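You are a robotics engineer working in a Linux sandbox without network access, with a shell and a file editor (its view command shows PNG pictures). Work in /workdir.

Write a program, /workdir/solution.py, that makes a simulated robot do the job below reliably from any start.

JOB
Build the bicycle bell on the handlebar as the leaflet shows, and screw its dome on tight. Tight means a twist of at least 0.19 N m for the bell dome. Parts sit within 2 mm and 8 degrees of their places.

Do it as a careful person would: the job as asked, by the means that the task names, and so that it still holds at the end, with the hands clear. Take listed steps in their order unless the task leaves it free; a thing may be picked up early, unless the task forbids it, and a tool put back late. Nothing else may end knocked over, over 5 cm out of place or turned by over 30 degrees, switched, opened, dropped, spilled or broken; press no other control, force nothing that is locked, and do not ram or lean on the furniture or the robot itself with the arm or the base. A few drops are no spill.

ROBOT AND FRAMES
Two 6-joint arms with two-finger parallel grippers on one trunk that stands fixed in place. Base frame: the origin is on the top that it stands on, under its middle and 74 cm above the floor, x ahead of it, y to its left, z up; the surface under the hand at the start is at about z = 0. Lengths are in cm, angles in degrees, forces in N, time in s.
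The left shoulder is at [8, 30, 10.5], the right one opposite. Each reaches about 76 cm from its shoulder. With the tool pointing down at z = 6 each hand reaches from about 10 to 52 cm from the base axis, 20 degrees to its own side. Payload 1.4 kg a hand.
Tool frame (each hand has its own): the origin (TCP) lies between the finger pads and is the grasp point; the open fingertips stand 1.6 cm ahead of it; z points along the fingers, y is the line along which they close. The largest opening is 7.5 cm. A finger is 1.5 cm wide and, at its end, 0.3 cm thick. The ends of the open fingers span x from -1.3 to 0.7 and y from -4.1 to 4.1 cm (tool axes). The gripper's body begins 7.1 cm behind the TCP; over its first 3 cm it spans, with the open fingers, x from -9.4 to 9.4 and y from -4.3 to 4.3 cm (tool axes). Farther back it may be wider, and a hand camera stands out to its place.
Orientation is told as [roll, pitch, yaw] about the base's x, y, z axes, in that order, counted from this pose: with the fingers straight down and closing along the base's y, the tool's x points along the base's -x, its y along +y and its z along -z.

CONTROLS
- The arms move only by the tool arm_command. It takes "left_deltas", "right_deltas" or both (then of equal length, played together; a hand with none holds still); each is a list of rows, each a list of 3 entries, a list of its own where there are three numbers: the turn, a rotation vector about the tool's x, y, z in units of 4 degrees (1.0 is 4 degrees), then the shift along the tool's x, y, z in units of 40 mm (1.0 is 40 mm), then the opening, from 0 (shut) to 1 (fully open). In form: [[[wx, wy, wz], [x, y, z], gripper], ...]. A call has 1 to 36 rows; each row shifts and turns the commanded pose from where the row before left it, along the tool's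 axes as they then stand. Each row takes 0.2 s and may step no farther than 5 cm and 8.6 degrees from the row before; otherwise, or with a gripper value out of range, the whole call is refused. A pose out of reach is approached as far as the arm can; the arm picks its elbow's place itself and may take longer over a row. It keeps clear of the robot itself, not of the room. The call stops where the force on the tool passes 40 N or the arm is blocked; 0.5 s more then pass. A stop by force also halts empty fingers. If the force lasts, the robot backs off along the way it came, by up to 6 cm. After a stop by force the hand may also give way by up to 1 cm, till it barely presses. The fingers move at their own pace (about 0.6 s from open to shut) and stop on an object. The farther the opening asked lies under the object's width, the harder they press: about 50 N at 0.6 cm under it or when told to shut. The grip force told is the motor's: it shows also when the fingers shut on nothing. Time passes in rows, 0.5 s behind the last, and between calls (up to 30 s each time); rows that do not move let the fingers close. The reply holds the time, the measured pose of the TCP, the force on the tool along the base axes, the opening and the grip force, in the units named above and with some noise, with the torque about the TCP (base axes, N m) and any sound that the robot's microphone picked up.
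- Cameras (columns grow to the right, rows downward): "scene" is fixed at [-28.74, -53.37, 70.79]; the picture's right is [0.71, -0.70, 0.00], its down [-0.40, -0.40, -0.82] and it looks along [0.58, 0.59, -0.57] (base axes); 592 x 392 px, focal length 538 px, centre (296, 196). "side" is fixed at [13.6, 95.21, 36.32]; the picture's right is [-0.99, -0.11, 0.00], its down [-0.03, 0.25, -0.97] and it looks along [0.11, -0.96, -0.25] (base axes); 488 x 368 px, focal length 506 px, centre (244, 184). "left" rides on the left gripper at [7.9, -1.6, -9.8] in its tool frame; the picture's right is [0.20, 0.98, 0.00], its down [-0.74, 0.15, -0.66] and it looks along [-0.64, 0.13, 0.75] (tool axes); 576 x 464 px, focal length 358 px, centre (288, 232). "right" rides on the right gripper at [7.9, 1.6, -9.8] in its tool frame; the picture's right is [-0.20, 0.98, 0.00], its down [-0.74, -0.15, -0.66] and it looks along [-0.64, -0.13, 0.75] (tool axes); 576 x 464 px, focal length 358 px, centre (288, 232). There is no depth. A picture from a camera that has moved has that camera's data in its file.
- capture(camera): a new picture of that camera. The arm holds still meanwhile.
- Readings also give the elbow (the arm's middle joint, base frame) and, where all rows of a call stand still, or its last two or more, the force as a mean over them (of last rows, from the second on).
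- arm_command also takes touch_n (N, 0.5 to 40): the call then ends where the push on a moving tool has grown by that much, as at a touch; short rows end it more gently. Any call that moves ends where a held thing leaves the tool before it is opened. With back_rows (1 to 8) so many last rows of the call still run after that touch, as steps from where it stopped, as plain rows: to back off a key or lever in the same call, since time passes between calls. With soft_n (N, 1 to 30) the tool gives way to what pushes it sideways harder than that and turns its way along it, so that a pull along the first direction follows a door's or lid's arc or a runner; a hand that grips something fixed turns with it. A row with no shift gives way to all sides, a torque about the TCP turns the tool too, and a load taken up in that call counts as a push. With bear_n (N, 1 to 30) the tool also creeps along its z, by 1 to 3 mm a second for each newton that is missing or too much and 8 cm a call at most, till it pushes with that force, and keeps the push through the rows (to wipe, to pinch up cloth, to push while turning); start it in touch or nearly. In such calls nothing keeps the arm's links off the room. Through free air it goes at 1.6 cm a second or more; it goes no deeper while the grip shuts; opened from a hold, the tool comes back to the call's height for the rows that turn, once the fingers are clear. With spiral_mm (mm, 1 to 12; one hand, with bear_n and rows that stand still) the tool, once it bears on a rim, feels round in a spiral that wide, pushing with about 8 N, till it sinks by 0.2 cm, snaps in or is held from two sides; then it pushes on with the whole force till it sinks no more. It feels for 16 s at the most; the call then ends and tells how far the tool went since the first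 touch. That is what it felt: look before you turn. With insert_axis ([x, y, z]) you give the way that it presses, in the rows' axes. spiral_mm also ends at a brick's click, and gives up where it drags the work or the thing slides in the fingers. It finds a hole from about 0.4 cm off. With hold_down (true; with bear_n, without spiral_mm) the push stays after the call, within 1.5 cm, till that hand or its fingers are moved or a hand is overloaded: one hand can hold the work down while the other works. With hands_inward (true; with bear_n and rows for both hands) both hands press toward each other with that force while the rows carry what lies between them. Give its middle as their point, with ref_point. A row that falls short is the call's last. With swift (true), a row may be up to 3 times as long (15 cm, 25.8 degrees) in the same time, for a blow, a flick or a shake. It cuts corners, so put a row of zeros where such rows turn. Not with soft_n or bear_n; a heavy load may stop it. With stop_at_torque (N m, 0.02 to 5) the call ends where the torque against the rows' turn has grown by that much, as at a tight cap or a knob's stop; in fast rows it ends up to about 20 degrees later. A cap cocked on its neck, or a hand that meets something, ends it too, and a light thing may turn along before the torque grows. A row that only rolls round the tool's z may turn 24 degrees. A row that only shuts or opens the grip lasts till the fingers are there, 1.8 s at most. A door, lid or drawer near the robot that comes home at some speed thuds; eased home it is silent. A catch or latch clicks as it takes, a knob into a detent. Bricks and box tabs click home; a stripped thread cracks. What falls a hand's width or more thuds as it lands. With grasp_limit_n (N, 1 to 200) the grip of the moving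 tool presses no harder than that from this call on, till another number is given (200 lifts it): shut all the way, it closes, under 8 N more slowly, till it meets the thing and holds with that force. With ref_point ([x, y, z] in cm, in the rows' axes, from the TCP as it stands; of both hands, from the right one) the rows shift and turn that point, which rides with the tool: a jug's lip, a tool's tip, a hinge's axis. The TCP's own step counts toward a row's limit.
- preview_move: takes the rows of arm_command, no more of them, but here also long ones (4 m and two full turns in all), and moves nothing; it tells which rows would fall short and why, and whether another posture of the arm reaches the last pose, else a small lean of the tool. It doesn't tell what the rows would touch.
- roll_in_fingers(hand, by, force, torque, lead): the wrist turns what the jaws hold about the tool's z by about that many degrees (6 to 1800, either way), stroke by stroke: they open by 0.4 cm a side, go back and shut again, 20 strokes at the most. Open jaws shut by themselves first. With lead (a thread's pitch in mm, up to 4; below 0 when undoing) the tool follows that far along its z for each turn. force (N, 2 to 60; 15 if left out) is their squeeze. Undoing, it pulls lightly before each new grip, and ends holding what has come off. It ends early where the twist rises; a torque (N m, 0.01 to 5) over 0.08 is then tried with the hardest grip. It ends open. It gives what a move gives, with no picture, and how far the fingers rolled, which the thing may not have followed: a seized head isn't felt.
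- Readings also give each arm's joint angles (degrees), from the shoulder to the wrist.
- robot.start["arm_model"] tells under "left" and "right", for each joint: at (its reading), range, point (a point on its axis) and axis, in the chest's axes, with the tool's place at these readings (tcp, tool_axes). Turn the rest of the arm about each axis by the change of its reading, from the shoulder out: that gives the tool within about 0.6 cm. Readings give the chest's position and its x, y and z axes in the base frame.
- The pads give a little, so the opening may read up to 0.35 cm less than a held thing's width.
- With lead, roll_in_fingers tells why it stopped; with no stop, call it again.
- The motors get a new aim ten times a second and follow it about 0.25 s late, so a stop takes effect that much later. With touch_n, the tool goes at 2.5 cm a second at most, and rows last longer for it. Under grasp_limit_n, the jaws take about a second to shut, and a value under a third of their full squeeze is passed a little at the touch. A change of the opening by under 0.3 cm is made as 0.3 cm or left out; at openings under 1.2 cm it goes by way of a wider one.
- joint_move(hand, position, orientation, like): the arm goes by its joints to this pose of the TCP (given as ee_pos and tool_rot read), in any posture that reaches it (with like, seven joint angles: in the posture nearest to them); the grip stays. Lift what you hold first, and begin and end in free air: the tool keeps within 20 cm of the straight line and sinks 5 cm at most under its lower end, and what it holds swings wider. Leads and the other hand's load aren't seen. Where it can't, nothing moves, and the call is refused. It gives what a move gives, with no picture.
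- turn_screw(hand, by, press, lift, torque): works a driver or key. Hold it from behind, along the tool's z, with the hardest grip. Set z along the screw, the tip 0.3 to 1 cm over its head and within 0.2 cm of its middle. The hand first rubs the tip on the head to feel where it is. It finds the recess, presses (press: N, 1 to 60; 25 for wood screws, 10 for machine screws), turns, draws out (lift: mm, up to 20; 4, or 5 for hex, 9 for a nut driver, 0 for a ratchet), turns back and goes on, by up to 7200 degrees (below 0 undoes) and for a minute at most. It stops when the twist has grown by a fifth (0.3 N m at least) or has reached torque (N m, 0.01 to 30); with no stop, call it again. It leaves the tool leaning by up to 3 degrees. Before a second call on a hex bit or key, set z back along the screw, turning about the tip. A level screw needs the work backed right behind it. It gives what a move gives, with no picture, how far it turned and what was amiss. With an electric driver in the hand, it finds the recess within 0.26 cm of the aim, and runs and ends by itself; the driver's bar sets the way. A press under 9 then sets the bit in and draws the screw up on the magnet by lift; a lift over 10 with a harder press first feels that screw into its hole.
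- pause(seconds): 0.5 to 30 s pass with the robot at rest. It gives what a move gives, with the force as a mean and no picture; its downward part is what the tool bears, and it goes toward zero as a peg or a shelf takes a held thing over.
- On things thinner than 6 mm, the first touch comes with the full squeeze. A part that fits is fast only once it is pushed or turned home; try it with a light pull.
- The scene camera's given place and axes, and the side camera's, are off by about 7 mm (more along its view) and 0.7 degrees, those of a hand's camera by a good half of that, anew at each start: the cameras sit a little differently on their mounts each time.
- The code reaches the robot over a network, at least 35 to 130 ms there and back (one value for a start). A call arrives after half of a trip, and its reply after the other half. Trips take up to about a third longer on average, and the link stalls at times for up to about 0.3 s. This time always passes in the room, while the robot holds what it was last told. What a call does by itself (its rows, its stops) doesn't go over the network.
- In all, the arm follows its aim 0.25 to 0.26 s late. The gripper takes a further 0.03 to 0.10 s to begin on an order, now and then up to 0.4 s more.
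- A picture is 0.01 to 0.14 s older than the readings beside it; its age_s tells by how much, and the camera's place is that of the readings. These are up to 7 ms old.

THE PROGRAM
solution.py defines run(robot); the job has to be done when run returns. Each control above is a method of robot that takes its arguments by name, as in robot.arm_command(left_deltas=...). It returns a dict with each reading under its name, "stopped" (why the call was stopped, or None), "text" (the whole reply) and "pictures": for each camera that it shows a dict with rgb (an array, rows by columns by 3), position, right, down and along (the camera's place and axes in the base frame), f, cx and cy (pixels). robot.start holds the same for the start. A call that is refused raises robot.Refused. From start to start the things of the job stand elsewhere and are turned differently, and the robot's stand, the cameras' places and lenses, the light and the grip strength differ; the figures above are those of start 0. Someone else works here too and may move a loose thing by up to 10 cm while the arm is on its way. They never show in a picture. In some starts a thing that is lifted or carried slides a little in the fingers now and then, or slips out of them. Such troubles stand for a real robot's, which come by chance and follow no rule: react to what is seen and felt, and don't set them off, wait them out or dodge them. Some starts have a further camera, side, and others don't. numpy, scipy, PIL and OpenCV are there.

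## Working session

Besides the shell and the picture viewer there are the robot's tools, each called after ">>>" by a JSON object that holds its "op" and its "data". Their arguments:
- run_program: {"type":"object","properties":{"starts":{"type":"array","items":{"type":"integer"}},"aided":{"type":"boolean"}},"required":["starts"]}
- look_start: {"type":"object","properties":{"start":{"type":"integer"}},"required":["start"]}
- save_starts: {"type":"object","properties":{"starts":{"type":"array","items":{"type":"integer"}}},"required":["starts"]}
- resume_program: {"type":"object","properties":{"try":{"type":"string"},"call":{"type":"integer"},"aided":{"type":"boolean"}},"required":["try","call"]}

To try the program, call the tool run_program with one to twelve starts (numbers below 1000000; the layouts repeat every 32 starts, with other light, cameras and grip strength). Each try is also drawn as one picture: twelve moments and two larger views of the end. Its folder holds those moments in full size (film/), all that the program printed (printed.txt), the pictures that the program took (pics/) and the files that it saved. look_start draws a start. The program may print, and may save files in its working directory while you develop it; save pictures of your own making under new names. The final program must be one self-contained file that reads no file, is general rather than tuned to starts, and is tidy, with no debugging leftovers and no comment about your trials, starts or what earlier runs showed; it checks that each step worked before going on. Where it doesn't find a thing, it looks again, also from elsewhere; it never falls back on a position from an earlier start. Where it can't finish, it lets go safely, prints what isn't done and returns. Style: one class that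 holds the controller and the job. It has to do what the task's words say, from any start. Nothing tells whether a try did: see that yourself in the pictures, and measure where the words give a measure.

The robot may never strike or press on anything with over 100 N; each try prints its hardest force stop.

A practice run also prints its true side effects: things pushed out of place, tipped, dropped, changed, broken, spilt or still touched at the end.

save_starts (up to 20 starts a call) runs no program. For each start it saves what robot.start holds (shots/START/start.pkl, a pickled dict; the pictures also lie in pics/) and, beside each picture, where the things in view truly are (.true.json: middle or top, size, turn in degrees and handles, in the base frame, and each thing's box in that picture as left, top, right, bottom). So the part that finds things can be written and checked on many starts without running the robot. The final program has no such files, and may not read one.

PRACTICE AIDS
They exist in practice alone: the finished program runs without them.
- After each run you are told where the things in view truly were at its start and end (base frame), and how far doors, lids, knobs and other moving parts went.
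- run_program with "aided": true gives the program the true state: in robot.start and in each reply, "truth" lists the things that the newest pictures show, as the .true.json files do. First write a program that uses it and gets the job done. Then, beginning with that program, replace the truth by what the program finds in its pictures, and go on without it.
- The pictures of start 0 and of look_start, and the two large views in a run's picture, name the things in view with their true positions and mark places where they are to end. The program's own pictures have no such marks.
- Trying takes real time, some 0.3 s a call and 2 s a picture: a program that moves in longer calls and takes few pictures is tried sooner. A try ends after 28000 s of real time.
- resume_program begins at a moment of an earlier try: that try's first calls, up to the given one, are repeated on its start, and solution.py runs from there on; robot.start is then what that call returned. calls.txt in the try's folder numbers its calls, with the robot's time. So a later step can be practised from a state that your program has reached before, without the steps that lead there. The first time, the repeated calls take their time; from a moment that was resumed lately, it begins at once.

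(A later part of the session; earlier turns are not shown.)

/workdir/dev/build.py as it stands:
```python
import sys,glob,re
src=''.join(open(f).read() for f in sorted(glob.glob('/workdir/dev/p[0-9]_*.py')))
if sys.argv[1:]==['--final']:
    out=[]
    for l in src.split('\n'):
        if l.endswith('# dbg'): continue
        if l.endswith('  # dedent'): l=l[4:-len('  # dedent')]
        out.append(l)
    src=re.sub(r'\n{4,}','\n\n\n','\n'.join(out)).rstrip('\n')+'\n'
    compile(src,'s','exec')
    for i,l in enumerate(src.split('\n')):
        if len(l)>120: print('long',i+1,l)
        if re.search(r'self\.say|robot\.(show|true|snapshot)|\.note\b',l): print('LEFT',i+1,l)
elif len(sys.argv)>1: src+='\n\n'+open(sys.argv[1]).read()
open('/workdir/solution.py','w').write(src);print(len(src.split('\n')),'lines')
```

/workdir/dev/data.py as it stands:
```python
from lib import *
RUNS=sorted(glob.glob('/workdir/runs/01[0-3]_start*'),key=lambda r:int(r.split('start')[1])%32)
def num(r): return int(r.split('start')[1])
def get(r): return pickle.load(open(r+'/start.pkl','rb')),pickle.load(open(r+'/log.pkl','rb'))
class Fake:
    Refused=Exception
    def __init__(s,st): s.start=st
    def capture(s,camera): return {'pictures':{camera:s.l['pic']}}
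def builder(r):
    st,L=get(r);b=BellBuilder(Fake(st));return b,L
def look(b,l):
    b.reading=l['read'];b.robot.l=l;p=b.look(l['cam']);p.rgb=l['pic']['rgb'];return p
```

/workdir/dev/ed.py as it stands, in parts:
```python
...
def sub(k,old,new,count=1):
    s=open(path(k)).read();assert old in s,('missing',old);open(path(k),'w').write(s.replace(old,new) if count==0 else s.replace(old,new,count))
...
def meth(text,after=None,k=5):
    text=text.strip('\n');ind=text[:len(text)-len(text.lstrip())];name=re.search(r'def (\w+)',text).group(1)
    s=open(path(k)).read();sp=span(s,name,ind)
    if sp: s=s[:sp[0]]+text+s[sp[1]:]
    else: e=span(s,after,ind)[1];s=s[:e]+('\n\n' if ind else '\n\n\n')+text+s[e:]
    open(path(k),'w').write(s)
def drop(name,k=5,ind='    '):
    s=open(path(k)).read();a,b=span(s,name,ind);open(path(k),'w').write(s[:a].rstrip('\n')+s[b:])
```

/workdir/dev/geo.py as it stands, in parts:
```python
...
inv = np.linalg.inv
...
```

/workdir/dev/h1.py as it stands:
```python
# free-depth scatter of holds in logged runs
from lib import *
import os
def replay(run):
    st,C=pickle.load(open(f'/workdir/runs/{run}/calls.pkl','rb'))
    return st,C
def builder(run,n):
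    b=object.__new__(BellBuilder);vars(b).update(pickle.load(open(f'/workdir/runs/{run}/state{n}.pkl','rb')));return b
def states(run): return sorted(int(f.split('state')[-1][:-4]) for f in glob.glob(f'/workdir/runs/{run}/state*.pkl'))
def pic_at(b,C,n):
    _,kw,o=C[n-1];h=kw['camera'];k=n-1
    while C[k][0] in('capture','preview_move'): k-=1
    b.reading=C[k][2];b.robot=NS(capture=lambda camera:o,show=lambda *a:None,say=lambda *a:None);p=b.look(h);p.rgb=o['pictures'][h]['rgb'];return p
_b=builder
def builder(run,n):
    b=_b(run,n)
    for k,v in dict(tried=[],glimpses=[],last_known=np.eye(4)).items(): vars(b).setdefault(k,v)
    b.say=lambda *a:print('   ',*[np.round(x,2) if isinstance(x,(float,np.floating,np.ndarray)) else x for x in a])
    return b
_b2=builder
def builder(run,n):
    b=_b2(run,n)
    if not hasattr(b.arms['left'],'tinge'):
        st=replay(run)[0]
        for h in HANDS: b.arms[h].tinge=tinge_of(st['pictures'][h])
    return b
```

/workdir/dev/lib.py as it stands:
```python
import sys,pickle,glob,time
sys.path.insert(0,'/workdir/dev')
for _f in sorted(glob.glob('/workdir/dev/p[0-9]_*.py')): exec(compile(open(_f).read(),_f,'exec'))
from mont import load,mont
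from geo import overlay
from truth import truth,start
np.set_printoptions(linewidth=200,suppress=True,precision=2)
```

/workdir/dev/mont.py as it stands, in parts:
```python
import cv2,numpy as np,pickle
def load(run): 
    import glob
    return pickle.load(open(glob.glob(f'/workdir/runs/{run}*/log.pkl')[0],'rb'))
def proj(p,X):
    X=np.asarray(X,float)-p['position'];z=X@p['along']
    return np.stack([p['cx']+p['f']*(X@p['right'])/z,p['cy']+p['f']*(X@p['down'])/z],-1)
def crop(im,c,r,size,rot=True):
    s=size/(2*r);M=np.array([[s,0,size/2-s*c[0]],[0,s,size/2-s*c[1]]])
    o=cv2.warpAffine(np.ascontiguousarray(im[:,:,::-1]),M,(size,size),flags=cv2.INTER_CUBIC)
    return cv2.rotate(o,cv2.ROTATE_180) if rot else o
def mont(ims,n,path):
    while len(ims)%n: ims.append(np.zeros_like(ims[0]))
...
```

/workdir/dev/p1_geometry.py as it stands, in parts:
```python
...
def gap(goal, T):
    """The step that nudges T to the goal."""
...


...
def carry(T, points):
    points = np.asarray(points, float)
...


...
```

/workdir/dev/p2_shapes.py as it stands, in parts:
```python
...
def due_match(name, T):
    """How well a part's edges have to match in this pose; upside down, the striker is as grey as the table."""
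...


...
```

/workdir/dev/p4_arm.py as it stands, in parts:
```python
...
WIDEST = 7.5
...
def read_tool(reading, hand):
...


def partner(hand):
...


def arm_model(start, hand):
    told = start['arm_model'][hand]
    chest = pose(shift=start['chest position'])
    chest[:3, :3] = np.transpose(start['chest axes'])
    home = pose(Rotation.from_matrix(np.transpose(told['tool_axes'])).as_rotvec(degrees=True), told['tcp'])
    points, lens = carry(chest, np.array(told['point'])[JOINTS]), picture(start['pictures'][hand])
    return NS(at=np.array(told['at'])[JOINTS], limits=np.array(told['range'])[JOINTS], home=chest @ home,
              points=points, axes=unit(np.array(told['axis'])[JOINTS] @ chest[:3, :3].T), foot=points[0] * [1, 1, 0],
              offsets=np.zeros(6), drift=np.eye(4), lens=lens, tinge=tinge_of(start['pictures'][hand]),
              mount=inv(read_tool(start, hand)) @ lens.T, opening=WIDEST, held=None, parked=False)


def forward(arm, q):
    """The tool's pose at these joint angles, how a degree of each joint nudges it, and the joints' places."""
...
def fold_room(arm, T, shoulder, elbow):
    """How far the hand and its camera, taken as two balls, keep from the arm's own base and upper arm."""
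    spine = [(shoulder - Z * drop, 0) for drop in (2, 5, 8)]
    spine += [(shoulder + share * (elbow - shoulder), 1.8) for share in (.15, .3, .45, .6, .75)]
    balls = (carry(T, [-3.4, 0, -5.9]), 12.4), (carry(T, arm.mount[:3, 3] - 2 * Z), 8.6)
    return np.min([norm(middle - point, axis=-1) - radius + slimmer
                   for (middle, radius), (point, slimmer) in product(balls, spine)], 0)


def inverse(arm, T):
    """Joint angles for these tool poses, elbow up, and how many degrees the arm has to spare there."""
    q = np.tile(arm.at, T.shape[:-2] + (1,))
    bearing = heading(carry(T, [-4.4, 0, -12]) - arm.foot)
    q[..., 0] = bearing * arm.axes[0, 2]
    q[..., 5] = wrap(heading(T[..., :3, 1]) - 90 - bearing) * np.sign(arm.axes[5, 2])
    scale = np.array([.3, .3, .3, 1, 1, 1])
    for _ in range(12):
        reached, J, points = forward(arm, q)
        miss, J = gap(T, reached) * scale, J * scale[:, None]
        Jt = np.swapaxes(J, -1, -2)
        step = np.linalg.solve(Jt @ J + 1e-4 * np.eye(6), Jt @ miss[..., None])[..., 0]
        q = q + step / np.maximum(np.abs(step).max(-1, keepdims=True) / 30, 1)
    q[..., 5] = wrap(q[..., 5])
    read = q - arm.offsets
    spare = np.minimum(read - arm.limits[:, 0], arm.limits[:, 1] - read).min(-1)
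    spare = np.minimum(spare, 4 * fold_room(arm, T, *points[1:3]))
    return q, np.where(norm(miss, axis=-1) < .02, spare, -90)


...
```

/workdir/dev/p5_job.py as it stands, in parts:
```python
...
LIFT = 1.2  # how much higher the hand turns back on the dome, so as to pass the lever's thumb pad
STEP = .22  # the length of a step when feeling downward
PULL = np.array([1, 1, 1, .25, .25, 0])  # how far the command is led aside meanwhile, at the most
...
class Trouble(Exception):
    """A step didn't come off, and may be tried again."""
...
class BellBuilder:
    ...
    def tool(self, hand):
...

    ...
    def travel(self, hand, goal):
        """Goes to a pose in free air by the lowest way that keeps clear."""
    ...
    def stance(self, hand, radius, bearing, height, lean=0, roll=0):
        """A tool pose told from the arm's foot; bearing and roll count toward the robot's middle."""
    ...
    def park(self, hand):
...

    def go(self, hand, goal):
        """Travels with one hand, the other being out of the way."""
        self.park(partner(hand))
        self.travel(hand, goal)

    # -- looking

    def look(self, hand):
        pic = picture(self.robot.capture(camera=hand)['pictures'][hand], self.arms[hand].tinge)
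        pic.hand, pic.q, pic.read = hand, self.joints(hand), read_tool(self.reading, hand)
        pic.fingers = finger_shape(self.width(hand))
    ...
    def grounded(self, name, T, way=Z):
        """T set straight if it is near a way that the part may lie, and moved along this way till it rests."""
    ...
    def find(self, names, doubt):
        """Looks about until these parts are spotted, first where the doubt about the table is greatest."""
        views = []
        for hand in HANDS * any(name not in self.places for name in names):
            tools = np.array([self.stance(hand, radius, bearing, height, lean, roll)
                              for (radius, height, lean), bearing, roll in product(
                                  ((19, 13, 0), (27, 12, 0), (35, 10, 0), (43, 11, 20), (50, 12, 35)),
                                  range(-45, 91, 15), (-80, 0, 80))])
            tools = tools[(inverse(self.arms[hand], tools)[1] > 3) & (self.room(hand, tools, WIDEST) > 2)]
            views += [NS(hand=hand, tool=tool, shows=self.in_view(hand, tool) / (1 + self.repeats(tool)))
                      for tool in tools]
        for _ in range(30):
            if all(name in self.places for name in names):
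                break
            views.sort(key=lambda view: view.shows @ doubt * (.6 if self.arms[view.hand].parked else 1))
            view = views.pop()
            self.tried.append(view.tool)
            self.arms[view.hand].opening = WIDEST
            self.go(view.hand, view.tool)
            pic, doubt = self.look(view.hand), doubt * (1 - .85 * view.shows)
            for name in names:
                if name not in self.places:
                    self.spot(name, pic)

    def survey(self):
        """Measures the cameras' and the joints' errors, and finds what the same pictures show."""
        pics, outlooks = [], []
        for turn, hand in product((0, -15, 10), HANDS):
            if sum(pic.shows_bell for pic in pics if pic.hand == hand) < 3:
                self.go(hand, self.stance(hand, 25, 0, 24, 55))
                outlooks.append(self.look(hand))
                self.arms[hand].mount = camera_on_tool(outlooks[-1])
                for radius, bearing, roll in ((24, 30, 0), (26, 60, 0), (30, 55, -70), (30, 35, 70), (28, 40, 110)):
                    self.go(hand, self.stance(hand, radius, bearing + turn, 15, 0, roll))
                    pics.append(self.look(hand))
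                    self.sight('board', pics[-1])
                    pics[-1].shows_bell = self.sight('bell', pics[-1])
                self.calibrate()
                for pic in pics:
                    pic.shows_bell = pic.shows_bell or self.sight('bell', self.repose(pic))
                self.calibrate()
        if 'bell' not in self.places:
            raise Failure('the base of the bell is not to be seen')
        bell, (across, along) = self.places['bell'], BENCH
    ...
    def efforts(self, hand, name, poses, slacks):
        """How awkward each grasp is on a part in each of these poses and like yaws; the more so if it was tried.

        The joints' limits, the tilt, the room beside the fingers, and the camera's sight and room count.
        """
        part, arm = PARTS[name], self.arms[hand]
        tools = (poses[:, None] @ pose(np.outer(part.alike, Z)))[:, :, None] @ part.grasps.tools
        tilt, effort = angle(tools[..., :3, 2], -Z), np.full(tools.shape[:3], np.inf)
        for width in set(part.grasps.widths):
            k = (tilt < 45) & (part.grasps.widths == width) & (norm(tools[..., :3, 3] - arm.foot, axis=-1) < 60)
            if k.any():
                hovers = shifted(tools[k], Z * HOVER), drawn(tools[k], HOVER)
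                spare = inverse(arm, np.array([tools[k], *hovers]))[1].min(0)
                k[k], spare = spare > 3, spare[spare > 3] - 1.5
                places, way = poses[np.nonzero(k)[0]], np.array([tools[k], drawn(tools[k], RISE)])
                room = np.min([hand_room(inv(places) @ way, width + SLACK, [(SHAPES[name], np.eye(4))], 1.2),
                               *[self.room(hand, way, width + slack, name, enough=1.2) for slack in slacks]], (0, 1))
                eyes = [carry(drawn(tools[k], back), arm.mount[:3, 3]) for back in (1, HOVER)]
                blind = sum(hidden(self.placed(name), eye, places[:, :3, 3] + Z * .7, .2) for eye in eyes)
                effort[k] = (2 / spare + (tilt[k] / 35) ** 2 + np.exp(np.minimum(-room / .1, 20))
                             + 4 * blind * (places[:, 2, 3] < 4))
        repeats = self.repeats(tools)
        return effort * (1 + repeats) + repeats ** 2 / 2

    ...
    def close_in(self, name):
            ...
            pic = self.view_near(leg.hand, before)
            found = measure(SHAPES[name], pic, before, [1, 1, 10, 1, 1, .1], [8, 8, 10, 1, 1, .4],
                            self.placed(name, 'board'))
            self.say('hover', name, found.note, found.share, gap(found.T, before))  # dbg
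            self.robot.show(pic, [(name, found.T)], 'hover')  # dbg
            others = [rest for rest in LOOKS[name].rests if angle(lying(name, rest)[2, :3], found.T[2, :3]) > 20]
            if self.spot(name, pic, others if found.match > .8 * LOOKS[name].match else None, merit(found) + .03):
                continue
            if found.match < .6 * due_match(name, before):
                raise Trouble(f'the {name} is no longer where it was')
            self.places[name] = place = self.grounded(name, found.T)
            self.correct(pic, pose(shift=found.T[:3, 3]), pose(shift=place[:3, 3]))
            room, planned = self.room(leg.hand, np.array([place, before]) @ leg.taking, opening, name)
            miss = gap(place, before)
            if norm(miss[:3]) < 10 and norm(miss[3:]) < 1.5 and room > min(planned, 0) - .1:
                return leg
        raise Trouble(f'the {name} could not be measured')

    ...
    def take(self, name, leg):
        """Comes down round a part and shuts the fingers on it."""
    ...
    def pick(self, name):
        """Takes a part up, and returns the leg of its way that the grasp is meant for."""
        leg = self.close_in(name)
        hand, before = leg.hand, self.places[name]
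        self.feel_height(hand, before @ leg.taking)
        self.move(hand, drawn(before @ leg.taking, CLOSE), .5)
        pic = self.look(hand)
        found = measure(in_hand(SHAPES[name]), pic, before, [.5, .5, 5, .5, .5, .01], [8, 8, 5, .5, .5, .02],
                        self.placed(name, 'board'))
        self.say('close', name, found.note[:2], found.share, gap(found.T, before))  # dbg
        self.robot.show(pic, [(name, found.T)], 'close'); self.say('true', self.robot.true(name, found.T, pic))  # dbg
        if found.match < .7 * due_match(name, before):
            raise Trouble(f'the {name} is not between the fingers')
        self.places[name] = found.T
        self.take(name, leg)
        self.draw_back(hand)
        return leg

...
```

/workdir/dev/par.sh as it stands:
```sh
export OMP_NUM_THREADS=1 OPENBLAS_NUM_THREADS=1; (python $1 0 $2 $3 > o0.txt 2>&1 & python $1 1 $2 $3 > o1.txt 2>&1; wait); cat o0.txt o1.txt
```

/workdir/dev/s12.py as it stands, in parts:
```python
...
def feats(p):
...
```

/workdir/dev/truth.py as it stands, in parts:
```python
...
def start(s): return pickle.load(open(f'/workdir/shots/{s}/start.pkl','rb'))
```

```bash
cd /workdir/dev; cat > s13.py <<'E'
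from h1 import *
from scipy.optimize import minimize
st=pickle.load(open('/workdir/shots/0/start.pkl','rb'))
arm=arm_model(st,'left');oth=arm_model(st,'right')
T,q,V,qr=pickle.load(open('prev2.pkl','rb'))
k=V!='via';T,q,V=T[k],q[k],V[k];bad=V!='ok'
pts=forward(arm,q)[2];op=forward(oth,qr)[2]
hand=carry(T,[-3.4,0,-5.9]);cam=carry(T,arm.mount[:3,3]-2*Z);tip=T[:,:3,3]
def seg(p,a,b):
    t=np.clip((p-a)@(b-a)/((b-a)@(b-a)),0,1);return norm(p-a-t[...,None]*(b-a),axis=-1)
fore=np.array([pts[2]+s*(pts[3]-pts[2]) for s in np.linspace(0,1,7)])
def run(feats,p,name):
    def loss(p):
        m=feats(p).min(0);return np.logaddexp(0,np.where(bad,m,-m)/.6).mean()
    p=np.array(p,float)
    for _ in range(3): p=minimize(loss,p,method='Powell').x
    F=feats(p);m=F.min(0);print(name,p.round(1),round(loss(p),3),((m<0)!=bad).mean().round(3),'active',np.bincount(F.argmin(0)[m<0],minlength=len(F)))
    return m
def f1(p):
    a,b=np.array([p[0],0,0]),np.array([p[0],0,p[1]]);o=oth.foot+Z*0,oth.foot+Z*p[2]
    w=carry(T,[-4.4,0,p[3]])
    return np.array([seg(hand,a,b)-p[4],seg(cam,a,b)-p[5],seg(w,a,b)-p[6],seg(fore,a,b).min(0)-p[7],seg(hand,*o)-p[8],seg(cam,*o)-p[9],seg(w,*o)-p[10]])
m=run(f1,[0,15,15,-14,12.5,9,11,11,13,9,11],'vertical')
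def f2(p):
    a,b=np.array([0,0,0]),np.array([0,0,p[0]]);o=oth.foot+Z*0,oth.foot+Z*p[1]
    w=carry(T,[-4.4,0,p[2]])
    return np.array([seg(c,*s)-r-f for c,r in ((hand,12.4),(cam,p[6]),(w,p[3]),(pts[3],p[7])) for s,f in (((a,b),p[4]),(o,p[5]))])
m=run(f2,[15,15,-14,11,.5,.5,8.6,10],'simple')
for lo,hi in ((-9,-2),(-2,-1),(-1,0),(0,1),(1,2),(2,4),(4,99)): k=(m>=lo)&(m<hi);print(lo,hi,k.sum(),bad[k].mean().round(2))
for i in np.flatnonzero(bad&(m>1.5)): print(V[i],m[i].round(1),tip[i].round(),hand[i].round(),cam[i].round(),pts[3][i].round(),q[i].round())
E
./py s13.py
```

```text
vertical [ -6.3   8.7  15.  -10.4  15.4   9.5  16.1  16.   12.3   9.   14.1] 0.214 0.073 active [192  23  83   3  40   4  32]
simple [  11.    24.6  -11.3 -447.1   -0.9    0.5    5.7   13. ] 0.301 0.092 active [282  70  11   3   0   0   7   8]
-9 -2 250 0.96
-2 -1 71 0.7
-1 0 51 0.51
0 1 65 0.28
1 2 76 0.17
2 4 148 0.15
4 99 597 0.01
body 3.0 [ 2. 17.  4.] [ 6. 13.  8.] [-2. 16. 18.] [10.  6. 24.] [ 81.   2. 134.  68.  78.  39.]
body 1.6 [ 7. -2. 18.] [ 4. -2. 23.] [12.  7. 28.] [ 2.  2. 41.] [ 99.   2.  93.  71. 100. -53.]
body 2.4 [  1. -12.   1.] [  6. -15.   5.] [ 7. -3. 10.] [ 13. -14.  20.] [80. 45. 79. 53. 42. -1.]
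body 3.6 [ 7. 12.  1.] [12. 14.  6.] [ 7.  5. 13.] [17. 12. 23.] [ 58.  -3. 141.  59.  76.  98.]
body 4.4 [  1. -18.  11.] [ -2. -15.  16.] [  8. -10.  20.] [-3. -5. 31.] [104.  21.  92.  35. 100. -75.]
body 3.5 [ 1. 15.  3.] [ 4. 14.  9.] [-6. 21. 15.] [ 5. 18. 27.] [ 93. -32. 149.  52.  88.  57.]
body 3.5 [ -3. -12.  11.] [ -7. -12.  16.] [ 3. -8. 23.] [ -9. -11.  34.] [111.  39.  57.  81. 100. -58.]
body 2.2 [ 5. 20.  1.] [ 6. 15.  6.] [-2. 21. 14.] [ 5.  7. 22.] [ 93.   0. 139.  62.  95.  31.]
body 1.5 [  1. -16.   4.] [ -2. -18.   9.] [-5. -6. 11.] [ -8. -17.  25.] [107.  54.  51.  72. 124.   9.]
body 6.5 [ 5. 12.  7.] [ 9. 16. 11.] [-2. 20. 17.] [ 8. 27. 24.] [ 52. -65. 164.  41.  56.  60.]
body 3.1 [-1. 14.  2.] [ 4. 14.  7.] [-6.  9. 14.] [ 7. 12. 24.] [ 87. -13. 145.  57.  77.  97.]
body 2.4 [ 0. 19.  6.] [-3. 14.  8.] [-5. 20. 19.] [-9.  4. 22.] [121.  16. 121.  81.  96.  15.]
body 3.0 [ -1. -16.   9.] [ -4. -14.  14.] [ 7. -9. 18.] [-4. -6. 31.] [105.  23.  90.  42.  94. -70.]
body 4.0 [ 7. 15.  2.] [ 3. 15.  8.] [13. 12. 15.] [-1. 12. 25.] [111. -11. 142.  64.  97. -85.]
body 2.4 [-4. -1. 17.] [-7.  1. 23.] [ 2. -2. 30.] [-10.   3.  41.] [120.  10.  85.  86.  98. -91.]
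body 6.1 [12. 18.  5.] [12. 13. 10.] [13. 22. 19.] [13.  7. 27.] [ 73.  -3. 129.  70.  90. -27.]
body 1.9 [-0. 11.  1.] [ 4. 13.  7.] [-6. 21. 11.] [ 6. 23. 21.] [ 88. -45. 167.  24.  78.  58.]
body 2.3 [ 7. 12.  1.] [ 4. 13.  7.] [16. 11. 13.] [ 4. 12. 25.] [  98.  -16.  144.   55.   88. -101.]
body 2.2 [-3. 17.  3.] [-1. 14.  8.] [-12.  13.  13.] [-1.  7. 25.] [108.   1. 131.  71.  88.  92.]
body 1.5 [-1. 11. 14.] [-3.  9. 20.] [-1. 20. 25.] [-3.  9. 39.] [115. -10. 109.  76.  97.   5.]
body 3.2 [-3.  9. 15.] [-4.  9. 21.] [ 8. 11. 23.] [-1. 11. 39.] [111. -15. 111.  73.  74. -66.]
body 1.8 [ 1. 17.  6.] [ 4. 13. 11.] [-5. 18. 19.] [ 5.  8. 28.] [ 93.  -7. 130.  71.  87.  45.]
body 2.1 [  8. -17.   3.] [  5. -15.   8.] [ 16. -13.  13.] [  4. -11.  26.] [ 93.  33.  85.  48.  89. -90.]
body 2.5 [-3.  3. 17.] [-6.  4. 23.] [-7. 16. 20.] [-8. 12. 38.] [128.  -9. 109.  60. 132.  24.]
body 3.2 [ 1. 20.  5.] [ 3. 14.  9.] [ 2. 22. 19.] [ 7.  7. 25.] [ 89.  -2. 134.  71.  72.   8.]
body 2.2 [ -4. -10.  14.] [-7. -8. 20.] [ 4. -9. 26.] [-7. -5. 38.] [111.  23.  75.  73.  92. -89.]
body 3.4 [  3. -12.   2.] [  6. -14.   8.] [14. -5.  6.] [ 13. -13.  23.] [ 80.  41.  80.  58.  42. -56.]
body 4.6 [-2. 19.  4.] [-0. 16. 10.] [-12.  18.  13.] [-3. 12. 27.] [115. -12. 137.  71.  98.  92.]
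body 3.0 [  1. -12.  17.] [-1. -9. 22.] [ 10. -10.  27.] [-0. -3. 39.] [ 101.   14.   82.   65.   86. -104.]
body 3.7 [ 5. -9. 17.] [ 8. -6. 22.] [-4. -3. 27.] [ 8.  2. 39.] [86.  2. 97. 52. 91. 74.]
body 10.9 [13. 11.  2.] [15. 17.  4.] [14. 11. 16.] [14. 25. 19.] [ 31. -31. 168.  28.  56. 111.]
body 5.1 [ -3. -20.  18.] [ -2. -14.  21.] [-14. -15.  26.] [-3. -0. 32.] [107.  10. 103.  19. 122. 113.]
body 3.8 [ 8. -9. 15.] [  4. -11.  21.] [-3. -1. 19.] [-3. -9. 36.] [103.  29.  68.  78. 135.  31.]
body 2.7 [-3. -8. 18.] [-3. -5. 24.] [-6.  6. 18.] [-1.  9. 35.] [109. -10. 117.  19. 107.  18.]
```

```bash
cd /workdir/dev; python - <<'E'
s=open('s13.py').read()
s=s[:s.index('def f1')]+'''
def f3(p):
    a,b=np.array([p[0],0,0]),np.array([p[1],0,p[2]]);o=oth.foot+Z*2,oth.foot+Z*9
    w=carry(T,[-4.4,0,p[3]])
    return np.array([seg(c,*s)-r-f for c,r in ((hand,12.4),(cam,8.6),(w,p[4])) for s,f in (((a,b),p[5]),(o,p[6]))])
m=run(f3,[1.7,-11,22,-14,11,0,1.3],'lean')
def f4(p):
    a,b=np.array([0,0,p[0]]),np.array([p[1],0,p[2]]);o=oth.foot+Z*2,oth.foot+Z*9
    w=carry(T,[-4.4,0,p[3]])
    return np.array([seg(c,*s)-r-f for c,r in ((hand,12.4),(cam,8.6),(w,p[4])) for s,f in (((a,b),p[5]),((0*a,a+1e-3),p[7]),(o,p[6]))])
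m=run(f4,[6,-15,35,-14,11,0,1.3,0],'lean2')
def f5(p):
    a,b=np.array([p[0],0,0]),np.array([p[1],0,p[2]]);o=oth.foot+Z*2,oth.foot+Z*p[7]
    w=carry(T,[-4.4,0,p[3]])
    return np.array([seg(c,*s)-r-f for c,r in ((hand,12.4),(cam,p[8]),(w,p[4])) for s,f in (((a,b),p[5]),(o,p[6]))])
m=run(f5,[1.7,-11,22,-14,11,0,1.3,12,8],'lean3')
for lo,hi in ((-9,-2),(-2,-1),(-1,0),(0,1),(1,2),(2,4),(4,99)): k=(m>=lo)&(m<hi);print(lo,hi,k.sum(),bad[k].mean().round(2))
'''
open('s14.py','w').write(s)
E
./py s14.py
```

```text
lean [  2.5 -13.1  24.4 -11.1  13.8  -0.7   2. ] 0.209 0.067 active [123  57  53   4 130  15]
lean2 [  0.  -11.7  35.  -13.4  13.4  -2.5   2.1   2.6] 0.19 0.066 active [ 64 101  64  38   7   4  90   5   5]
lean3 [  0.9 -14.7  24.9 -12.6  12.9   0.9   0.5  15.    6.8] 0.187 0.059 active [193  62  33   3  76  11]
-9 -2 248 0.98
-2 -1 56 0.84
-1 0 44 0.55
0 1 67 0.24
1 2 68 0.18
2 4 130 0.07
4 99 624 0.01
```

```bash
cd /workdir/dev; cat ed.py; cat t12.py; cat g18.py; cat > ed51.py <<'E'
from ed import *
sub(4,'''    """How far the hand and its camera, taken as two balls, keep from the arm's own base and upper arm."""
    spine = [(shoulder - Z * drop, 0) for drop in (2, 5, 8)]
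    spine += [(shoulder + share * (elbow - shoulder), 1.8) for share in (.15, .3, .45, .6, .75)]
    balls = (carry(T, [-3.4, 0, -5.9]), 12.4), (carry(T, arm.mount[:3, 3] - 2 * Z), 8.6)
    return np.min([norm(middle - point, axis=-1) - radius + slimmer
                   for (middle, radius), (point, slimmer) in product(balls, spine)], 0)
''','''    """How far the hand, its camera and its wrist, taken as balls, keep from the arms' bases, upper arm and trunk."""
    trunk = [([1.7 - .59 * z, 0, z], 0) for z in range(0, 24, 4)]
    limbs = [(shoulder - Z * drop, 0) for drop in (2, 5, 8)]
    limbs += [(shoulder + share * (elbow - shoulder), 1.8) for share in (.15, .3, .45, .6, .75)]
    limbs += [(arm.foot * [1, -1, 1] + Z * z, -1.2) for z in (2, 5.5, 9)]
    balls = (((-3.4, 0, -5.9), 12.4, limbs + trunk), (arm.mount[:3, 3] - 2 * Z, 8.6, limbs + trunk),
             ((-4.4, 0, -14), 12, trunk))
    return np.min([np.min([norm(middle - point, axis=-1) + slimmer for point, slimmer in spine], 0) - radius
                   for at, radius, spine in balls for middle in [carry(T, at)]], 0)
''')
E
python ed51.py; python build.py; cat > s15.py <<'E'
from h1 import *
st=pickle.load(open('/workdir/shots/0/start.pkl','rb'))
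arm=arm_model(st,'left')
T,q,V,qr=pickle.load(open('prev2.pkl','rb'))
k=V!='via';T,q,V=T[k],q[k],V[k];bad=V!='ok'
pts=forward(arm,q)[2];m=fold_room(arm,T,*pts[1:3])
for lo,hi in ((-19,-2),(-2,-1),(-1,0),(0,.75),(.75,2),(2,4),(4,99)): k=(m>=lo)&(m<hi);print(lo,hi,k.sum(),bad[k].mean().round(2))
E
./py s15.py
```

```text
"""edit helpers: meth(name,text) replaces/adds a method in p5, sub(file,old,new)"""
import re,glob
def path(k): return glob.glob(f'/workdir/dev/p{k}_*.py')[0]
def sub(k,old,new,count=1):
    s=open(path(k)).read();assert old in s,('missing',old);open(path(k),'w').write(s.replace(old,new) if count==0 else s.replace(old,new,count))
def span(s,name,ind):
    m=re.search(rf'^{ind}def {name}\(',s,re.M)
    if not m: return None
    n=re.search(rf'\n\n+(?={ind}(def |# -- )|\S)',s[m.start():])
    return m.start(),m.start()+(n.start() if n else len(s)-m.start())
def meth(text,after=None,k=5):
    text=text.strip('\n');ind=text[:len(text)-len(text.lstrip())];name=re.search(r'def (\w+)',text).group(1)
    s=open(path(k)).read();sp=span(s,name,ind)
    if sp: s=s[:sp[0]]+text+s[sp[1]:]
    else: e=span(s,after,ind)[1];s=s[:e]+('\n\n' if ind else '\n\n\n')+text+s[e:]
    open(path(k),'w').write(s)
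def drop(name,k=5,ind='    '):
    s=open(path(k)).read();a,b=span(s,name,ind);open(path(k),'w').write(s[:a].rstrip('\n')+s[b:])
from t8 import *
for r in RUNS[int(sys.argv[1])::2]:
    if len(sys.argv)>2 and str(num(r)) not in sys.argv[2].split(','): continue
    b,P=cal(r);b.places=pickle.load(open(f'cal/places{num(r)}.pkl','rb'));out=f'{num(r):2d} '
    for a in b.arms.values(): a.drift=np.eye(4)
    def say2(*a):
        global out
        out+=f"| NOPLAN {a[1]:.0f}"
    def say(*a):
        global out
        out+=f"| {a[1][:2]} {a[2][0]}{'H' if a[4]==0 else '*' if a[4]>1 else ' '} {a[6]:.1f}={a[8]:.1f}+{a[9]:.1f} w{a[15]:.1f}"
    b.tried=[];b.say=lambda *a:say(*a) if a[0]=="plan" else say2(*a);t=time.time()
    for n in PARTS:
        if n not in b.places: b.places[n]=b.places['bell']@PARTS[n].seat;continue
        try: b.plan(n)
        except Trouble as e: out+=f'| {n} NONE'
        b.places[n]=b.places['bell']@PARTS[n].seat
    print(out,f'{time.time()-t:.0f}s')
from h1 import *
k=int(sys.argv[1]);dice=np.random.default_rng(k)
runs=['037_start263','037_start264','037_start265','037_start272','037_start276','037_start279']
for i in range(int(sys.argv[2])):
    run=runs[dice.integers(len(runs))];b=builder(run,states(run)[0]);b.say=lambda *a:None
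    name=['lever','gear','bridge','striker','dome'][i%5]
    for n in PARTS:
        if n==name: break
        b.places[n]=b.places['bell']@PARTS[n].seat
    if i==0 and k==0: name='striker';run='037_start265';b=builder(run,states(run)[0]);b.say=lambda *a:None
    else:
        while True:
            at=[dice.uniform(-4.5,4.5),dice.uniform(-18,4),-TABLE_TO_FLOOR]
            T=b.places['bell']@pose(Z*dice.uniform(0,360),at)@lying(name,UPRIGHT)
            if clearance(carry(T,SHAPES[name].points[::5])+Z*.1,b.placed(name))>0: break
        b.places[name]=T
    at=twist(inv(b.places['bell'])@b.places[name])
    t=time.time();leg=b.plan(name);t1=time.time();e=leg.effort if leg else 20
    out=f'{run[-3:]} {name[:3]} {at[3:5].round(1)} plan {e:.1f} {t1-t:.0f}s'
    if e>4:
        d=min(b.pinches(name),key=lambda w:w[0],default=None);t2=time.time()
        if d:
            b.places[name]=shifted(b.places[name],d[4]);leg=b.plan(name)
            out+=f' drag {d[0]:.1f} {d[1]} open {d[2]:.1f} lean {angle(d[3][:3,2],-Z):.0f} shift {d[4][:2].round(0)} {t2-t1:.0f}s then {leg.effort if leg else 20:.1f}'
        else: out+=' NO DRAG'
    print(out,flush=True)
1974 lines
-19 -2 273 0.98
-2 -1 51 0.84
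-1 0 47 0.45
0 0.75 40 0.38
0.75 2 129 0.21
2 4 179 0.06
4 99 548 0.0
```

```bash
cd /workdir/dev; cat >> s15.py <<'E'
trunk=np.array([[1.7-.59*z,0,z] for z in range(0,24,4)])
for x in (-4.4,0):
  for z in (-10,-14,-18,-22):
    w=norm(carry(T,[x,0,z])[:,None]-trunk,axis=-1).min(1)
    print(x,z,[(r,round(np.logaddexp(0,np.where(bad,1,-1)*np.minimum(m,w-r)/.7).mean(),3)) for r in (0,12,13,14,15)])
for i in (3,4):
    w=norm(pts[i][:,None]-trunk,axis=-1).min(1)
    print(i,[(r,round(np.logaddexp(0,np.where(bad,1,-1)*np.minimum(m,w-r)/.7).mean(),3)) for r in (0,11,12,13,14,15)])
E
./py s15.py | tail -10 | sed 's/np.float64//g'
```

```text
-4.4 -10 [(0, (0.182)), (12, (0.182)), (13, (0.184)), (14, (0.193)), (15, (0.224))]
-4.4 -14 [(0, (0.182)), (12, (0.182)), (13, (0.184)), (14, (0.191)), (15, (0.206))]
-4.4 -18 [(0, (0.182)), (12, (0.183)), (13, (0.186)), (14, (0.194)), (15, (0.208))]
-4.4 -22 [(0, (0.182)), (12, (0.187)), (13, (0.19)), (14, (0.197)), (15, (0.211))]
0 -10 [(0, (0.182)), (12, (0.184)), (13, (0.191)), (14, (0.204)), (15, (0.227))]
0 -14 [(0, (0.182)), (12, (0.186)), (13, (0.191)), (14, (0.2)), (15, (0.215))]
0 -18 [(0, (0.182)), (12, (0.187)), (13, (0.192)), (14, (0.201)), (15, (0.215))]
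0 -22 [(0, (0.182)), (12, (0.187)), (13, (0.192)), (14, (0.202)), (15, (0.219))]
3 [(0, (0.182)), (11, (0.182)), (12, (0.182)), (13, (0.181)), (14, (0.18)), (15, (0.18))]
4 [(0, (0.182)), (11, (0.178)), (12, (0.178)), (13, (0.184)), (14, (0.199)), (15, (0.228))]
```

```bash
cd /workdir/dev; cat > ed52.py <<'E'
from ed import *
meth('''
def body_room(arm, T, shoulder, elbow):
    """How far the hand and its camera, taken as two balls, keep from the arms' bases, the upper arm and the trunk."""
    spine = [(shoulder - Z * drop, 0) for drop in (2, 5, 8)]
    spine += [(shoulder + share * (elbow - shoulder), 1.8) for share in (.15, .3, .45, .6, .75)]
    spine += [(arm.foot * [1, -1, 1] + Z * z, -1.2) for z in (2, 5.5, 9)]
    spine += [([1.7 - .59 * z, 0, z], 0) for z in range(0, 24, 4)]
    balls = (carry(T, [-3.4, 0, -5.9]), 12.4), (carry(T, arm.mount[:3, 3] - 2 * Z), 8.6)
    return np.min([norm(middle - point, axis=-1) - radius + slimmer
                   for (middle, radius), (point, slimmer) in product(balls, spine)], 0)
''',after='fold_room',k=4)
drop('fold_room',4,'')
sub(4,'''    spare = np.minimum(spare, 4 * fold_room(arm, T, *points[1:3]))
''','''    spare = np.minimum(spare, 4 * body_room(arm, T, *points[1:3]))
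    for posture in arm.balks:
        spare = np.minimum(spare, norm((q - posture) * [1, 1, 1, .5, .5, .2], axis=-1) - 4)
''')
sub(4,'''and how many degrees the arm has to spare there."""''','''and how many degrees the arm has to spare there.

    It has none in a posture at which it has balked before.
    """''')
sub(4,"mount=inv(read_tool(start, hand)) @ lens.T, opening=WIDEST, held=None, parked=False)","mount=inv(read_tool(start, hand)) @ lens.T, opening=WIDEST, held=None, parked=False, balks=[])")
meth('''
    def go(self, hand, goal):
        """Travels with one hand, the other being out of the way."""
        arm = self.arms[hand]
        self.park(partner(hand))
        self.travel(hand, goal)
        if 'would meet' in self.reading['text'] and norm(gap(goal, self.tool(hand)) * [.2, .2, .2, 1, 1, 1]) > 1.5:
            arm.balks.append(inverse(arm, goal)[0])
            raise Trouble(f'the robot is in the way of its {hand} arm')
''')
meth('''
    def look_from(self, hand, tool):
        """Takes a picture with the open hand in this pose, or as near to it as the arm gets."""
        self.tried.append(tool)
        self.arms[hand].opening = WIDEST
        self.park(partner(hand))
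        self.travel(hand, tool)
        return self.look(hand)
''',after='look')
sub(5,'''            self.tried.append(view.tool)
            self.arms[view.hand].opening = WIDEST
            self.go(view.hand, view.tool)
            pic, doubt = self.look(view.hand), doubt * (1 - .85 * view.shows)
''','''            pic, doubt = self.look_from(view.hand, view.tool), doubt * (1 - .85 * view.shows)
''')
sub(5,'''                self.go(hand, self.stance(hand, 25, 0, 24, 55))
                outlooks.append(self.look(hand))
''','''                outlooks.append(self.look_from(hand, self.stance(hand, 25, 0, 24, 55)))
''')
sub(5,'''                    self.go(hand, self.stance(hand, radius, bearing + turn, 15, 0, roll))
                    pics.append(self.look(hand))
''','''                    pics.append(self.look_from(hand, self.stance(hand, radius, bearing + turn, 15, 0, roll)))
''')
# A: blind grasp
sub(5,'''        if found.match < .7 * due_match(name, before):
            raise Trouble(f'the {name} is not between the fingers')
        self.places[name] = found.T
        self.take(name, leg)
''','''        if found.share > HIDDEN:
            if found.match < .7 * due_match(name, before):
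                raise Trouble(f'the {name} is not between the fingers')
            self.places[name] = found.T
        self.take(name, leg)
''')
sub(5,'''            if found.match < .6 * due_match(name, before):
                raise Trouble(f'the {name} is no longer where it was')
            self.places[name] = place = self.grounded(name, found.T)
''','''            if found.share < HIDDEN:
                return leg
            if found.match < .6 * due_match(name, before):
                raise Trouble(f'the {name} is no longer where it was')
            self.places[name] = place = self.grounded(name, found.T)
''')
sub(5,"STEP = .22 ","HIDDEN = .15  # where less than this share of a part can show, it is taken to lie as it was last seen\nSTEP = .22 ")
# B
sub(5,"return effort * (1 + repeats) + repeats ** 2 / 2","return effort + repeats * (np.minimum(effort, 5) + repeats / 2)")
E
python ed52.py; python build.py; cat h1.py | head -60; cat logged.py | head -70
```

```text
1989 lines
# free-depth scatter of holds in logged runs
from lib import *
import os
def replay(run):
    st,C=pickle.load(open(f'/workdir/runs/{run}/calls.pkl','rb'))
    return st,C
def builder(run,n):
    b=object.__new__(BellBuilder);vars(b).update(pickle.load(open(f'/workdir/runs/{run}/state{n}.pkl','rb')));return b
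def states(run): return sorted(int(f.split('state')[-1][:-4]) for f in glob.glob(f'/workdir/runs/{run}/state*.pkl'))
def pic_at(b,C,n):
    _,kw,o=C[n-1];h=kw['camera'];k=n-1
    while C[k][0] in('capture','preview_move'): k-=1
    b.reading=C[k][2];b.robot=NS(capture=lambda camera:o,show=lambda *a:None,say=lambda *a:None);p=b.look(h);p.rgb=o['pictures'][h]['rgb'];return p
_b=builder
def builder(run,n):
    b=_b(run,n)
    for k,v in dict(tried=[],glimpses=[],last_known=np.eye(4)).items(): vars(b).setdefault(k,v)
    b.say=lambda *a:print('   ',*[np.round(x,2) if isinstance(x,(float,np.floating,np.ndarray)) else x for x in a])
    return b
_b2=builder
def builder(run,n):
    b=_b2(run,n)
    if not hasattr(b.arms['left'],'tinge'):
        st=replay(run)[0]
        for h in HANDS: b.arms[h].tinge=tinge_of(st['pictures'][h])
    return b
import pickle,time,cv2,numpy as np
from types import SimpleNamespace as NS
from mont import mont
from geo import overlay
class Logged:
    """dev wrapper: keeps every capture with the reading before it"""
    def __init__(s,r,G=None): s.r=r;s.start=r.start;s.last=r.start;s.log=[];s.Refused=r.Refused;s.tag='';s.truth=None;s.n=0;s.G=G;s.ims=[];s.calls=[]
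    def __getattr__(s,name):
        def call(**kw):
            out=getattr(s.r,name)(**kw);s.n+=1
            s.calls.append((name,kw,{k:v for k,v in out.items()}))
            if name=='capture':
                s.truth=out.get('truth');s.rgb=out['pictures'][kw['camera']]['rgb']
            elif name!='preview_move':
                s.last=out;notes=[l for l in out['text'].split('\n') if l.split(':')[0] not in out and l.strip()]
                if notes or out['stopped']: s.say(f'   [{s.n} {name}]','STOP' if 'torque grew' not in str(out['stopped']) else '',out['stopped'],notes)
            return out
        return call
    def say(s,*a):
        print(*a,file=open('log.txt','a'))
        if a[1] in ('TROUBLE','STOP'): print(*a)
    def show(s,pic,things,label):
        G=s.G;placed=[(G['SHAPES'][n] if isinstance(n,str) else n,T) for n,T in things];pts=[]
        for i,(m,T) in enumerate(placed):
            pts.append((G['edges'](m,T,pic,placed[:i]+placed[i+1:],stride=3).pixels,(0,255,0) if i==0 else (255,0,255)))
        c=G['carry'](things[0][1],placed[0][0].corners).mean(0)
        im=overlay(NS(rgb=((s.rgb/255.)**.7*255).astype(np.uint8)),pts,300,centre=G['project'](pic,c),r=3.8*pic.f/np.linalg.norm(c-pic.T[:3,3]))
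        cv2.putText(im,f'{s.n} {label} {things[0][0]}',(3,14),0,.5,(0,255,255));s.ims.append(im)
    def snapshot(s,b): pickle.dump({k:v for k,v in vars(b).items() if k not in('robot','come_over')},open(f'state{s.n}.pkl','wb'))
    def save(s):
        pickle.dump((s.start,s.calls),open('calls.pkl','wb'))
        for k in range(0,len(s.ims),24): mont(s.ims[k:k+24],6,f'show{k//24}.png')

def resumed(robot,G,path):
    r=Logged(robot,G);r.n=int(path.split('state')[-1][:-4]);b=object.__new__(G['BellBuilder']);vars(b).update(pickle.load(open(path,'rb')));b.robot=r
    return b
def _true(s,name,T,pic):
    """aided: (true middle - estimated middle) and the free-depth fit's change of height"""
    G=s.G
    if not s.truth: return ''
    t=[t for t in s.truth if t['name']==dict(lever='thumb lever',dome='bell dome').get(name,name)]
    if not t: return 'unseen'
    t=t[0];c=G['carry'](T,G['SHAPES'][name].corners)
    f=G['fit'](G['in_hand'](G['SHAPES'][name]),T,pic,[3,8,5,1,.3,1],(5,4,3,2,1.5,1.5,1.5),[],None,pic.tool[:3,:3])
    return f"TRUE dz {(np.mean(t['foot_top_z'])+t['centre'][2])/2-(c[:,2].min()+c[:,2].max())/2:.2f} free {f.T[2,3]-T[2,3]:.2f} tilt {t['tilt']}"
Logged.true=_true
```

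```bash
cd /workdir/dev; cat >> h1.py <<'E'
_b3=builder
def builder(run,n):
    b=_b3(run,n)
    for a in b.arms.values(): vars(a).setdefault('balks',[])
    return b
E
sed -i 's/for a in b.arms.values(): a.drift=np.eye(4)/for a in b.arms.values(): a.drift=np.eye(4);a.balks=[]/' t12.py; cat t8.py | head -30; time sh par.sh t12.py 2>&1 | sort | cut -c1-190
```

```text
from data import *
M=pickle.load(open('mounts.pkl','rb'))
def pics_of(r):
    b,L=builder(r)
    for h in HANDS: b.arms[h].mount=M[r][0][h]
    P=[]
    for l in L:
        p=look(b,l);p.tag=l['tag'];P.append(p)
    return b,P
def cal(r):
    b,P=pics_of(r);o,pl=pickle.load(open(f'cal/{num(r)}.pkl','rb'));b.places=pl
    for h in HANDS: b.arms[h].offsets=o[h]
    return b,[b.repose(p) for p in P]
if __name__=='__main__':
  for r in RUNS[int(sys.argv[1])::2]:
    b,P=pics_of(r);t=time.time()
    for p in P:
        if p.tag=='survey':
            for n in('bell','board'): b.sight(n,p)
    t1=time.time();b.calibrate();t2=time.time()
    res=np.array([gap(b.places['bell'],b.correction(s.hand,s.q)@s.T) for s in b.sightings if s.name=='bell'])
    b.places['leaflet']=T=find_leaflet([picture(b.robot.start['pictures']['scene'])]+[b.repose(p) for i,p in enumerate(P) if i%7 in(0,2,3,4)],b.places['bell'])
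    tr=truth(num(r));G=pose([0,0,tr['leaflet']['yaw']+90],tr['leaflet']['centre'][:2]+[0])@pose(shift=[-9.65,0,0])
    print(num(r),f'{t1-t:.0f} {t2-t1:.0f}s',len(res),np.sqrt((res**2).mean(0)),'bell',twist(b.places['bell'])[2:5].round(1),'board',(b.places['board'][:2,3]-tr['board']['centre'][:2]).round(1) if 'board' in b.places and 'board' in tr else None,'leaf',twist(inv(G)@T)[2:5].round(1),twist(inv(b.places['bell'])@G)[2:5].round(0))
    pickle.dump(({h:b.arms[h].offsets for h in HANDS},b.places),open(f'cal/{num(r)}.pkl','wb'))
 0 | le r  0.8=0.3+0.5 w0.9| ge l  0.5=0.1+0.4 w1.9| br r  0.8=0.2+0.6 w3.5| st rH 5.2=0.1+0.1 w0.8| do r  0.4=0.1+0.3 w5.8 9s
13 | le l  0.7=0.3+0.4 w0.9| br l  1.1=0.5+0.6 w3.5| st l  0.4=0.2+0.2 w4.3| do l* 3.5=1.2+1.0 w5.8 2s
32 | le r  0.8=0.3+0.5 w0.9| ge l  0.5=0.1+0.4 w1.9| br r  0.8=0.1+0.6 w3.5| st lH 5.2=0.1+0.1 w0.8| do r  0.4=0.1+0.3 w5.8 10s
33 | le l* 4.9=1.6+1.5 w1.7| ge l  0.6=0.2+0.4 w1.9| br l  1.3=0.5+0.8 w3.5| st l  0.4=0.1+0.3 w4.3| do r  0.4=0.2+0.2 w5.8 12s
34 | le r  0.7=0.3+0.4 w0.9| ge l  0.7=0.2+0.5 w1.9| br r  1.3=0.3+1.0 w3.5| st r  1.3=0.2+1.1 w4.3| do r  0.4=0.1+0.2 w5.8 3s
35 | le r  0.9=0.4+0.5 w0.9| ge r  0.8=0.4+0.4 w1.9| br r  1.2=0.7+0.6 w3.5| st l* 1.6=0.1+0.1 w1.2| do r  0.4=0.1+0.2 w5.8 9s
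36 | le l  1.2=0.5+0.7 w0.9| ge l  0.5=0.1+0.3 w1.9| br r  1.6=0.8+0.7 w3.5| st l  0.8=0.3+0.6 w4.3| do r  0.5=0.1+0.4 w5.8 3s
37 | le l  1.9=1.0+0.9 w0.9| ge r  0.5=0.2+0.3 w1.9| br r  0.9=0.2+0.7 w3.5| st r  0.4=0.1+0.2 w4.3| do r  0.5=0.3+0.2 w5.8 3s
38 | le r  0.8=0.3+0.5 w0.9| ge l* 1.8=0.1+0.1 w1.9| br r  0.9=0.2+0.6 w3.5| st r  0.8=0.4+0.4 w4.3| do r  0.5=0.2+0.3 w5.8 5s
39 | le l  1.5=0.6+0.9 w0.9| ge l  0.5=0.2+0.4 w1.9| br r  1.0=0.4+0.6 w3.5| st l* 10.7=9.1+0.3 w1.2| do r  0.4=0.1+0.3 w5.8 9s
40 | le r  0.8=0.2+0.6 w0.9| ge l  0.5=0.2+0.4 w1.9| br r  1.9=1.0+0.8 w3.5| st r* 2.1=0.5+0.1 w1.2| do r  0.5=0.2+0.4 w5.8 9s
41 | le rH 5.8=0.7+0.7 w0.6| ge l  0.8=0.2+0.6 w1.9| br r  1.4=0.7+0.7 w3.5| st l* 32.9=29.6+1.4 w4.3| do r  0.5=0.1+0.4 w5.8 14s
42 | le l  1.5=0.9+0.6 w0.9| ge l  0.7=0.3+0.5 w1.9| br r* 5.2=1.7+1.4 w0.9| st l* 1.7=0.1+0.2 w1.2| do r  0.3=0.1+0.2 w5.8 11s
43 | le l  0.8=0.2+0.6 w0.9| ge l  0.4=0.1+0.3 w1.9| br l  1.7=0.8+0.9 w3.5| st l  0.6=0.2+0.4 w4.3| do r  0.4=0.1+0.3 w5.8 3s
44 | le r  1.3=0.6+0.7 w0.9| ge l  0.6=0.2+0.4 w1.9| br r  1.3=0.7+0.6 w3.5| st l  1.0=0.3+0.7 w4.3| do r  0.4=0.1+0.3 w5.8 3s
46 | le l  1.3=0.5+0.8 w0.9| ge l  0.6=0.2+0.4 w1.9| br l* 3.2=0.5+0.6 w3.5| st l* 1.6=0.1+0.1 w1.2| do r  0.4=0.1+0.3 w5.8 11s
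47 | le l* 2.0=0.2+0.1 w0.6| ge r  1.8=0.9+1.0 w1.9| br r  1.5=0.9+0.6 w3.5| st r* 1.7=0.2+0.1 w1.2| do r  0.4=0.1+0.3 w5.8 15s
48 | le rH 5.4=0.3+0.3 w0.6| ge r  1.1=0.3+0.7 w1.9| br r  0.9=0.2+0.6 w3.5| st l* 1.7=0.1+0.1 w4.3| do r* 4.9=1.5+1.9 w5.8 17s
49 | le r  0.7=0.3+0.4 w0.9| ge l  1.2=0.4+0.8 w1.9| br r  2.5=1.7+0.8 w3.5| st r* 3.0=0.7+0.8 w4.3| do r  0.4=0.1+0.3 w5.8 9s
50 | le l* 2.0=0.1+0.1 w0.6| ge l  0.8=0.2+0.6 w1.9| br l  3.0=1.6+1.4 w3.5| st l  2.2=1.2+1.0 w4.3| do r  0.5=0.1+0.3 w5.8 13s
51 | le l  1.3=0.5+0.8 w0.9| br l  1.1=0.5+0.6 w3.5| st lH 5.3=0.2+0.2 w0.8| do l  0.3=0.1+0.2 w5.8 8s
52 | le r  0.8=0.3+0.5 w0.9| ge l  0.5=0.2+0.4 w1.9| br r  1.6=0.9+0.7 w3.5| st r* 5.0=2.1+1.4 w4.3| do r  0.4=0.1+0.3 w5.8 9s
53 | le l  0.6=0.1+0.5 w0.9| ge l  0.4=0.1+0.3 w1.9| br l  1.0=0.2+0.8 w3.5| st l* 2.9=1.0+0.5 w1.2| do l* 3.1=0.7+1.0 w5.8 11s
54 | le r  0.8=0.3+0.5 w0.9| ge l  0.6=0.2+0.4 w1.9| br l  1.6=0.2+1.4 w3.5| st l  1.1=0.4+0.8 w4.3| do r  0.4=0.1+0.3 w5.8 3s
55 | le rH 5.5=0.3+0.3 w0.6| ge r  0.5=0.2+0.3 w1.9| br r  0.7=0.1+0.6 w3.5| st r  0.6=0.2+0.3 w4.3| do r* 2.4=0.6+0.5 w5.8 13s
56 | le r  1.9=0.9+1.0 w0.9| ge l  0.7=0.2+0.5 w1.9| br r  1.8=1.1+0.7 w3.5| st r* 9.7=8.2+0.1 w1.2| do r  0.4=0.1+0.2 w5.8 9s
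57 | le r  0.8=0.3+0.5 w0.9| ge r  0.6=0.2+0.3 w1.9| br r  1.5=0.9+0.6 w3.5| st l* 1.6=0.1+0.1 w4.3| do r  0.3=0.1+0.2 w5.8 9s
58 | le l* 2.0=0.1+0.1 w0.9| ge r  0.7=0.3+0.4 w1.9| br r  0.8=0.2+0.6 w3.5| st r  0.5=0.2+0.3 w4.3| do r  0.5=0.2+0.3 w5.8 12s
59 | le r  0.8=0.3+0.5 w0.9| ge r  0.5=0.2+0.3 w1.9| br r  0.7=0.2+0.6 w3.5| st r  0.9=0.5+0.4 w4.3| do r  0.3=0.1+0.2 w5.8 3s
60 | le r  1.1=0.5+0.6 w0.9| ge l  0.8=0.3+0.6 w1.9| br l* 3.1=0.5+0.5 w0.9| st r  0.4=0.1+0.3 w4.3| do r  0.4=0.1+0.3 w5.8 5s
61 | le r* 2.0=0.2+0.1 w0.6| ge r  1.1=0.4+0.7 w1.9| br r  0.8=0.3+0.6 w3.5| st l* 1.6=0.1+0.1 w4.3| do r  0.8=0.6+0.2 w5.8 17s
62 | le l* 1.9=0.1+0.1 w0.6| ge r  0.8=0.4+0.5 w1.9| br r  0.7=0.2+0.6 w3.5| st r  0.4=0.1+0.2 w4.3| do r* 2.4=0.6+0.5 w5.8 13s
63 | le l  1.6=0.5+1.0 w0.9| ge l  0.6=0.2+0.5 w1.9| br r  2.3=1.6+0.8 w3.5| st r  0.4=0.1+0.3 w4.3| do r  0.9=0.6+0.3 w5.8 3s
real	2m38.124s
user	4m53.199s
sys	0m0.920s
```

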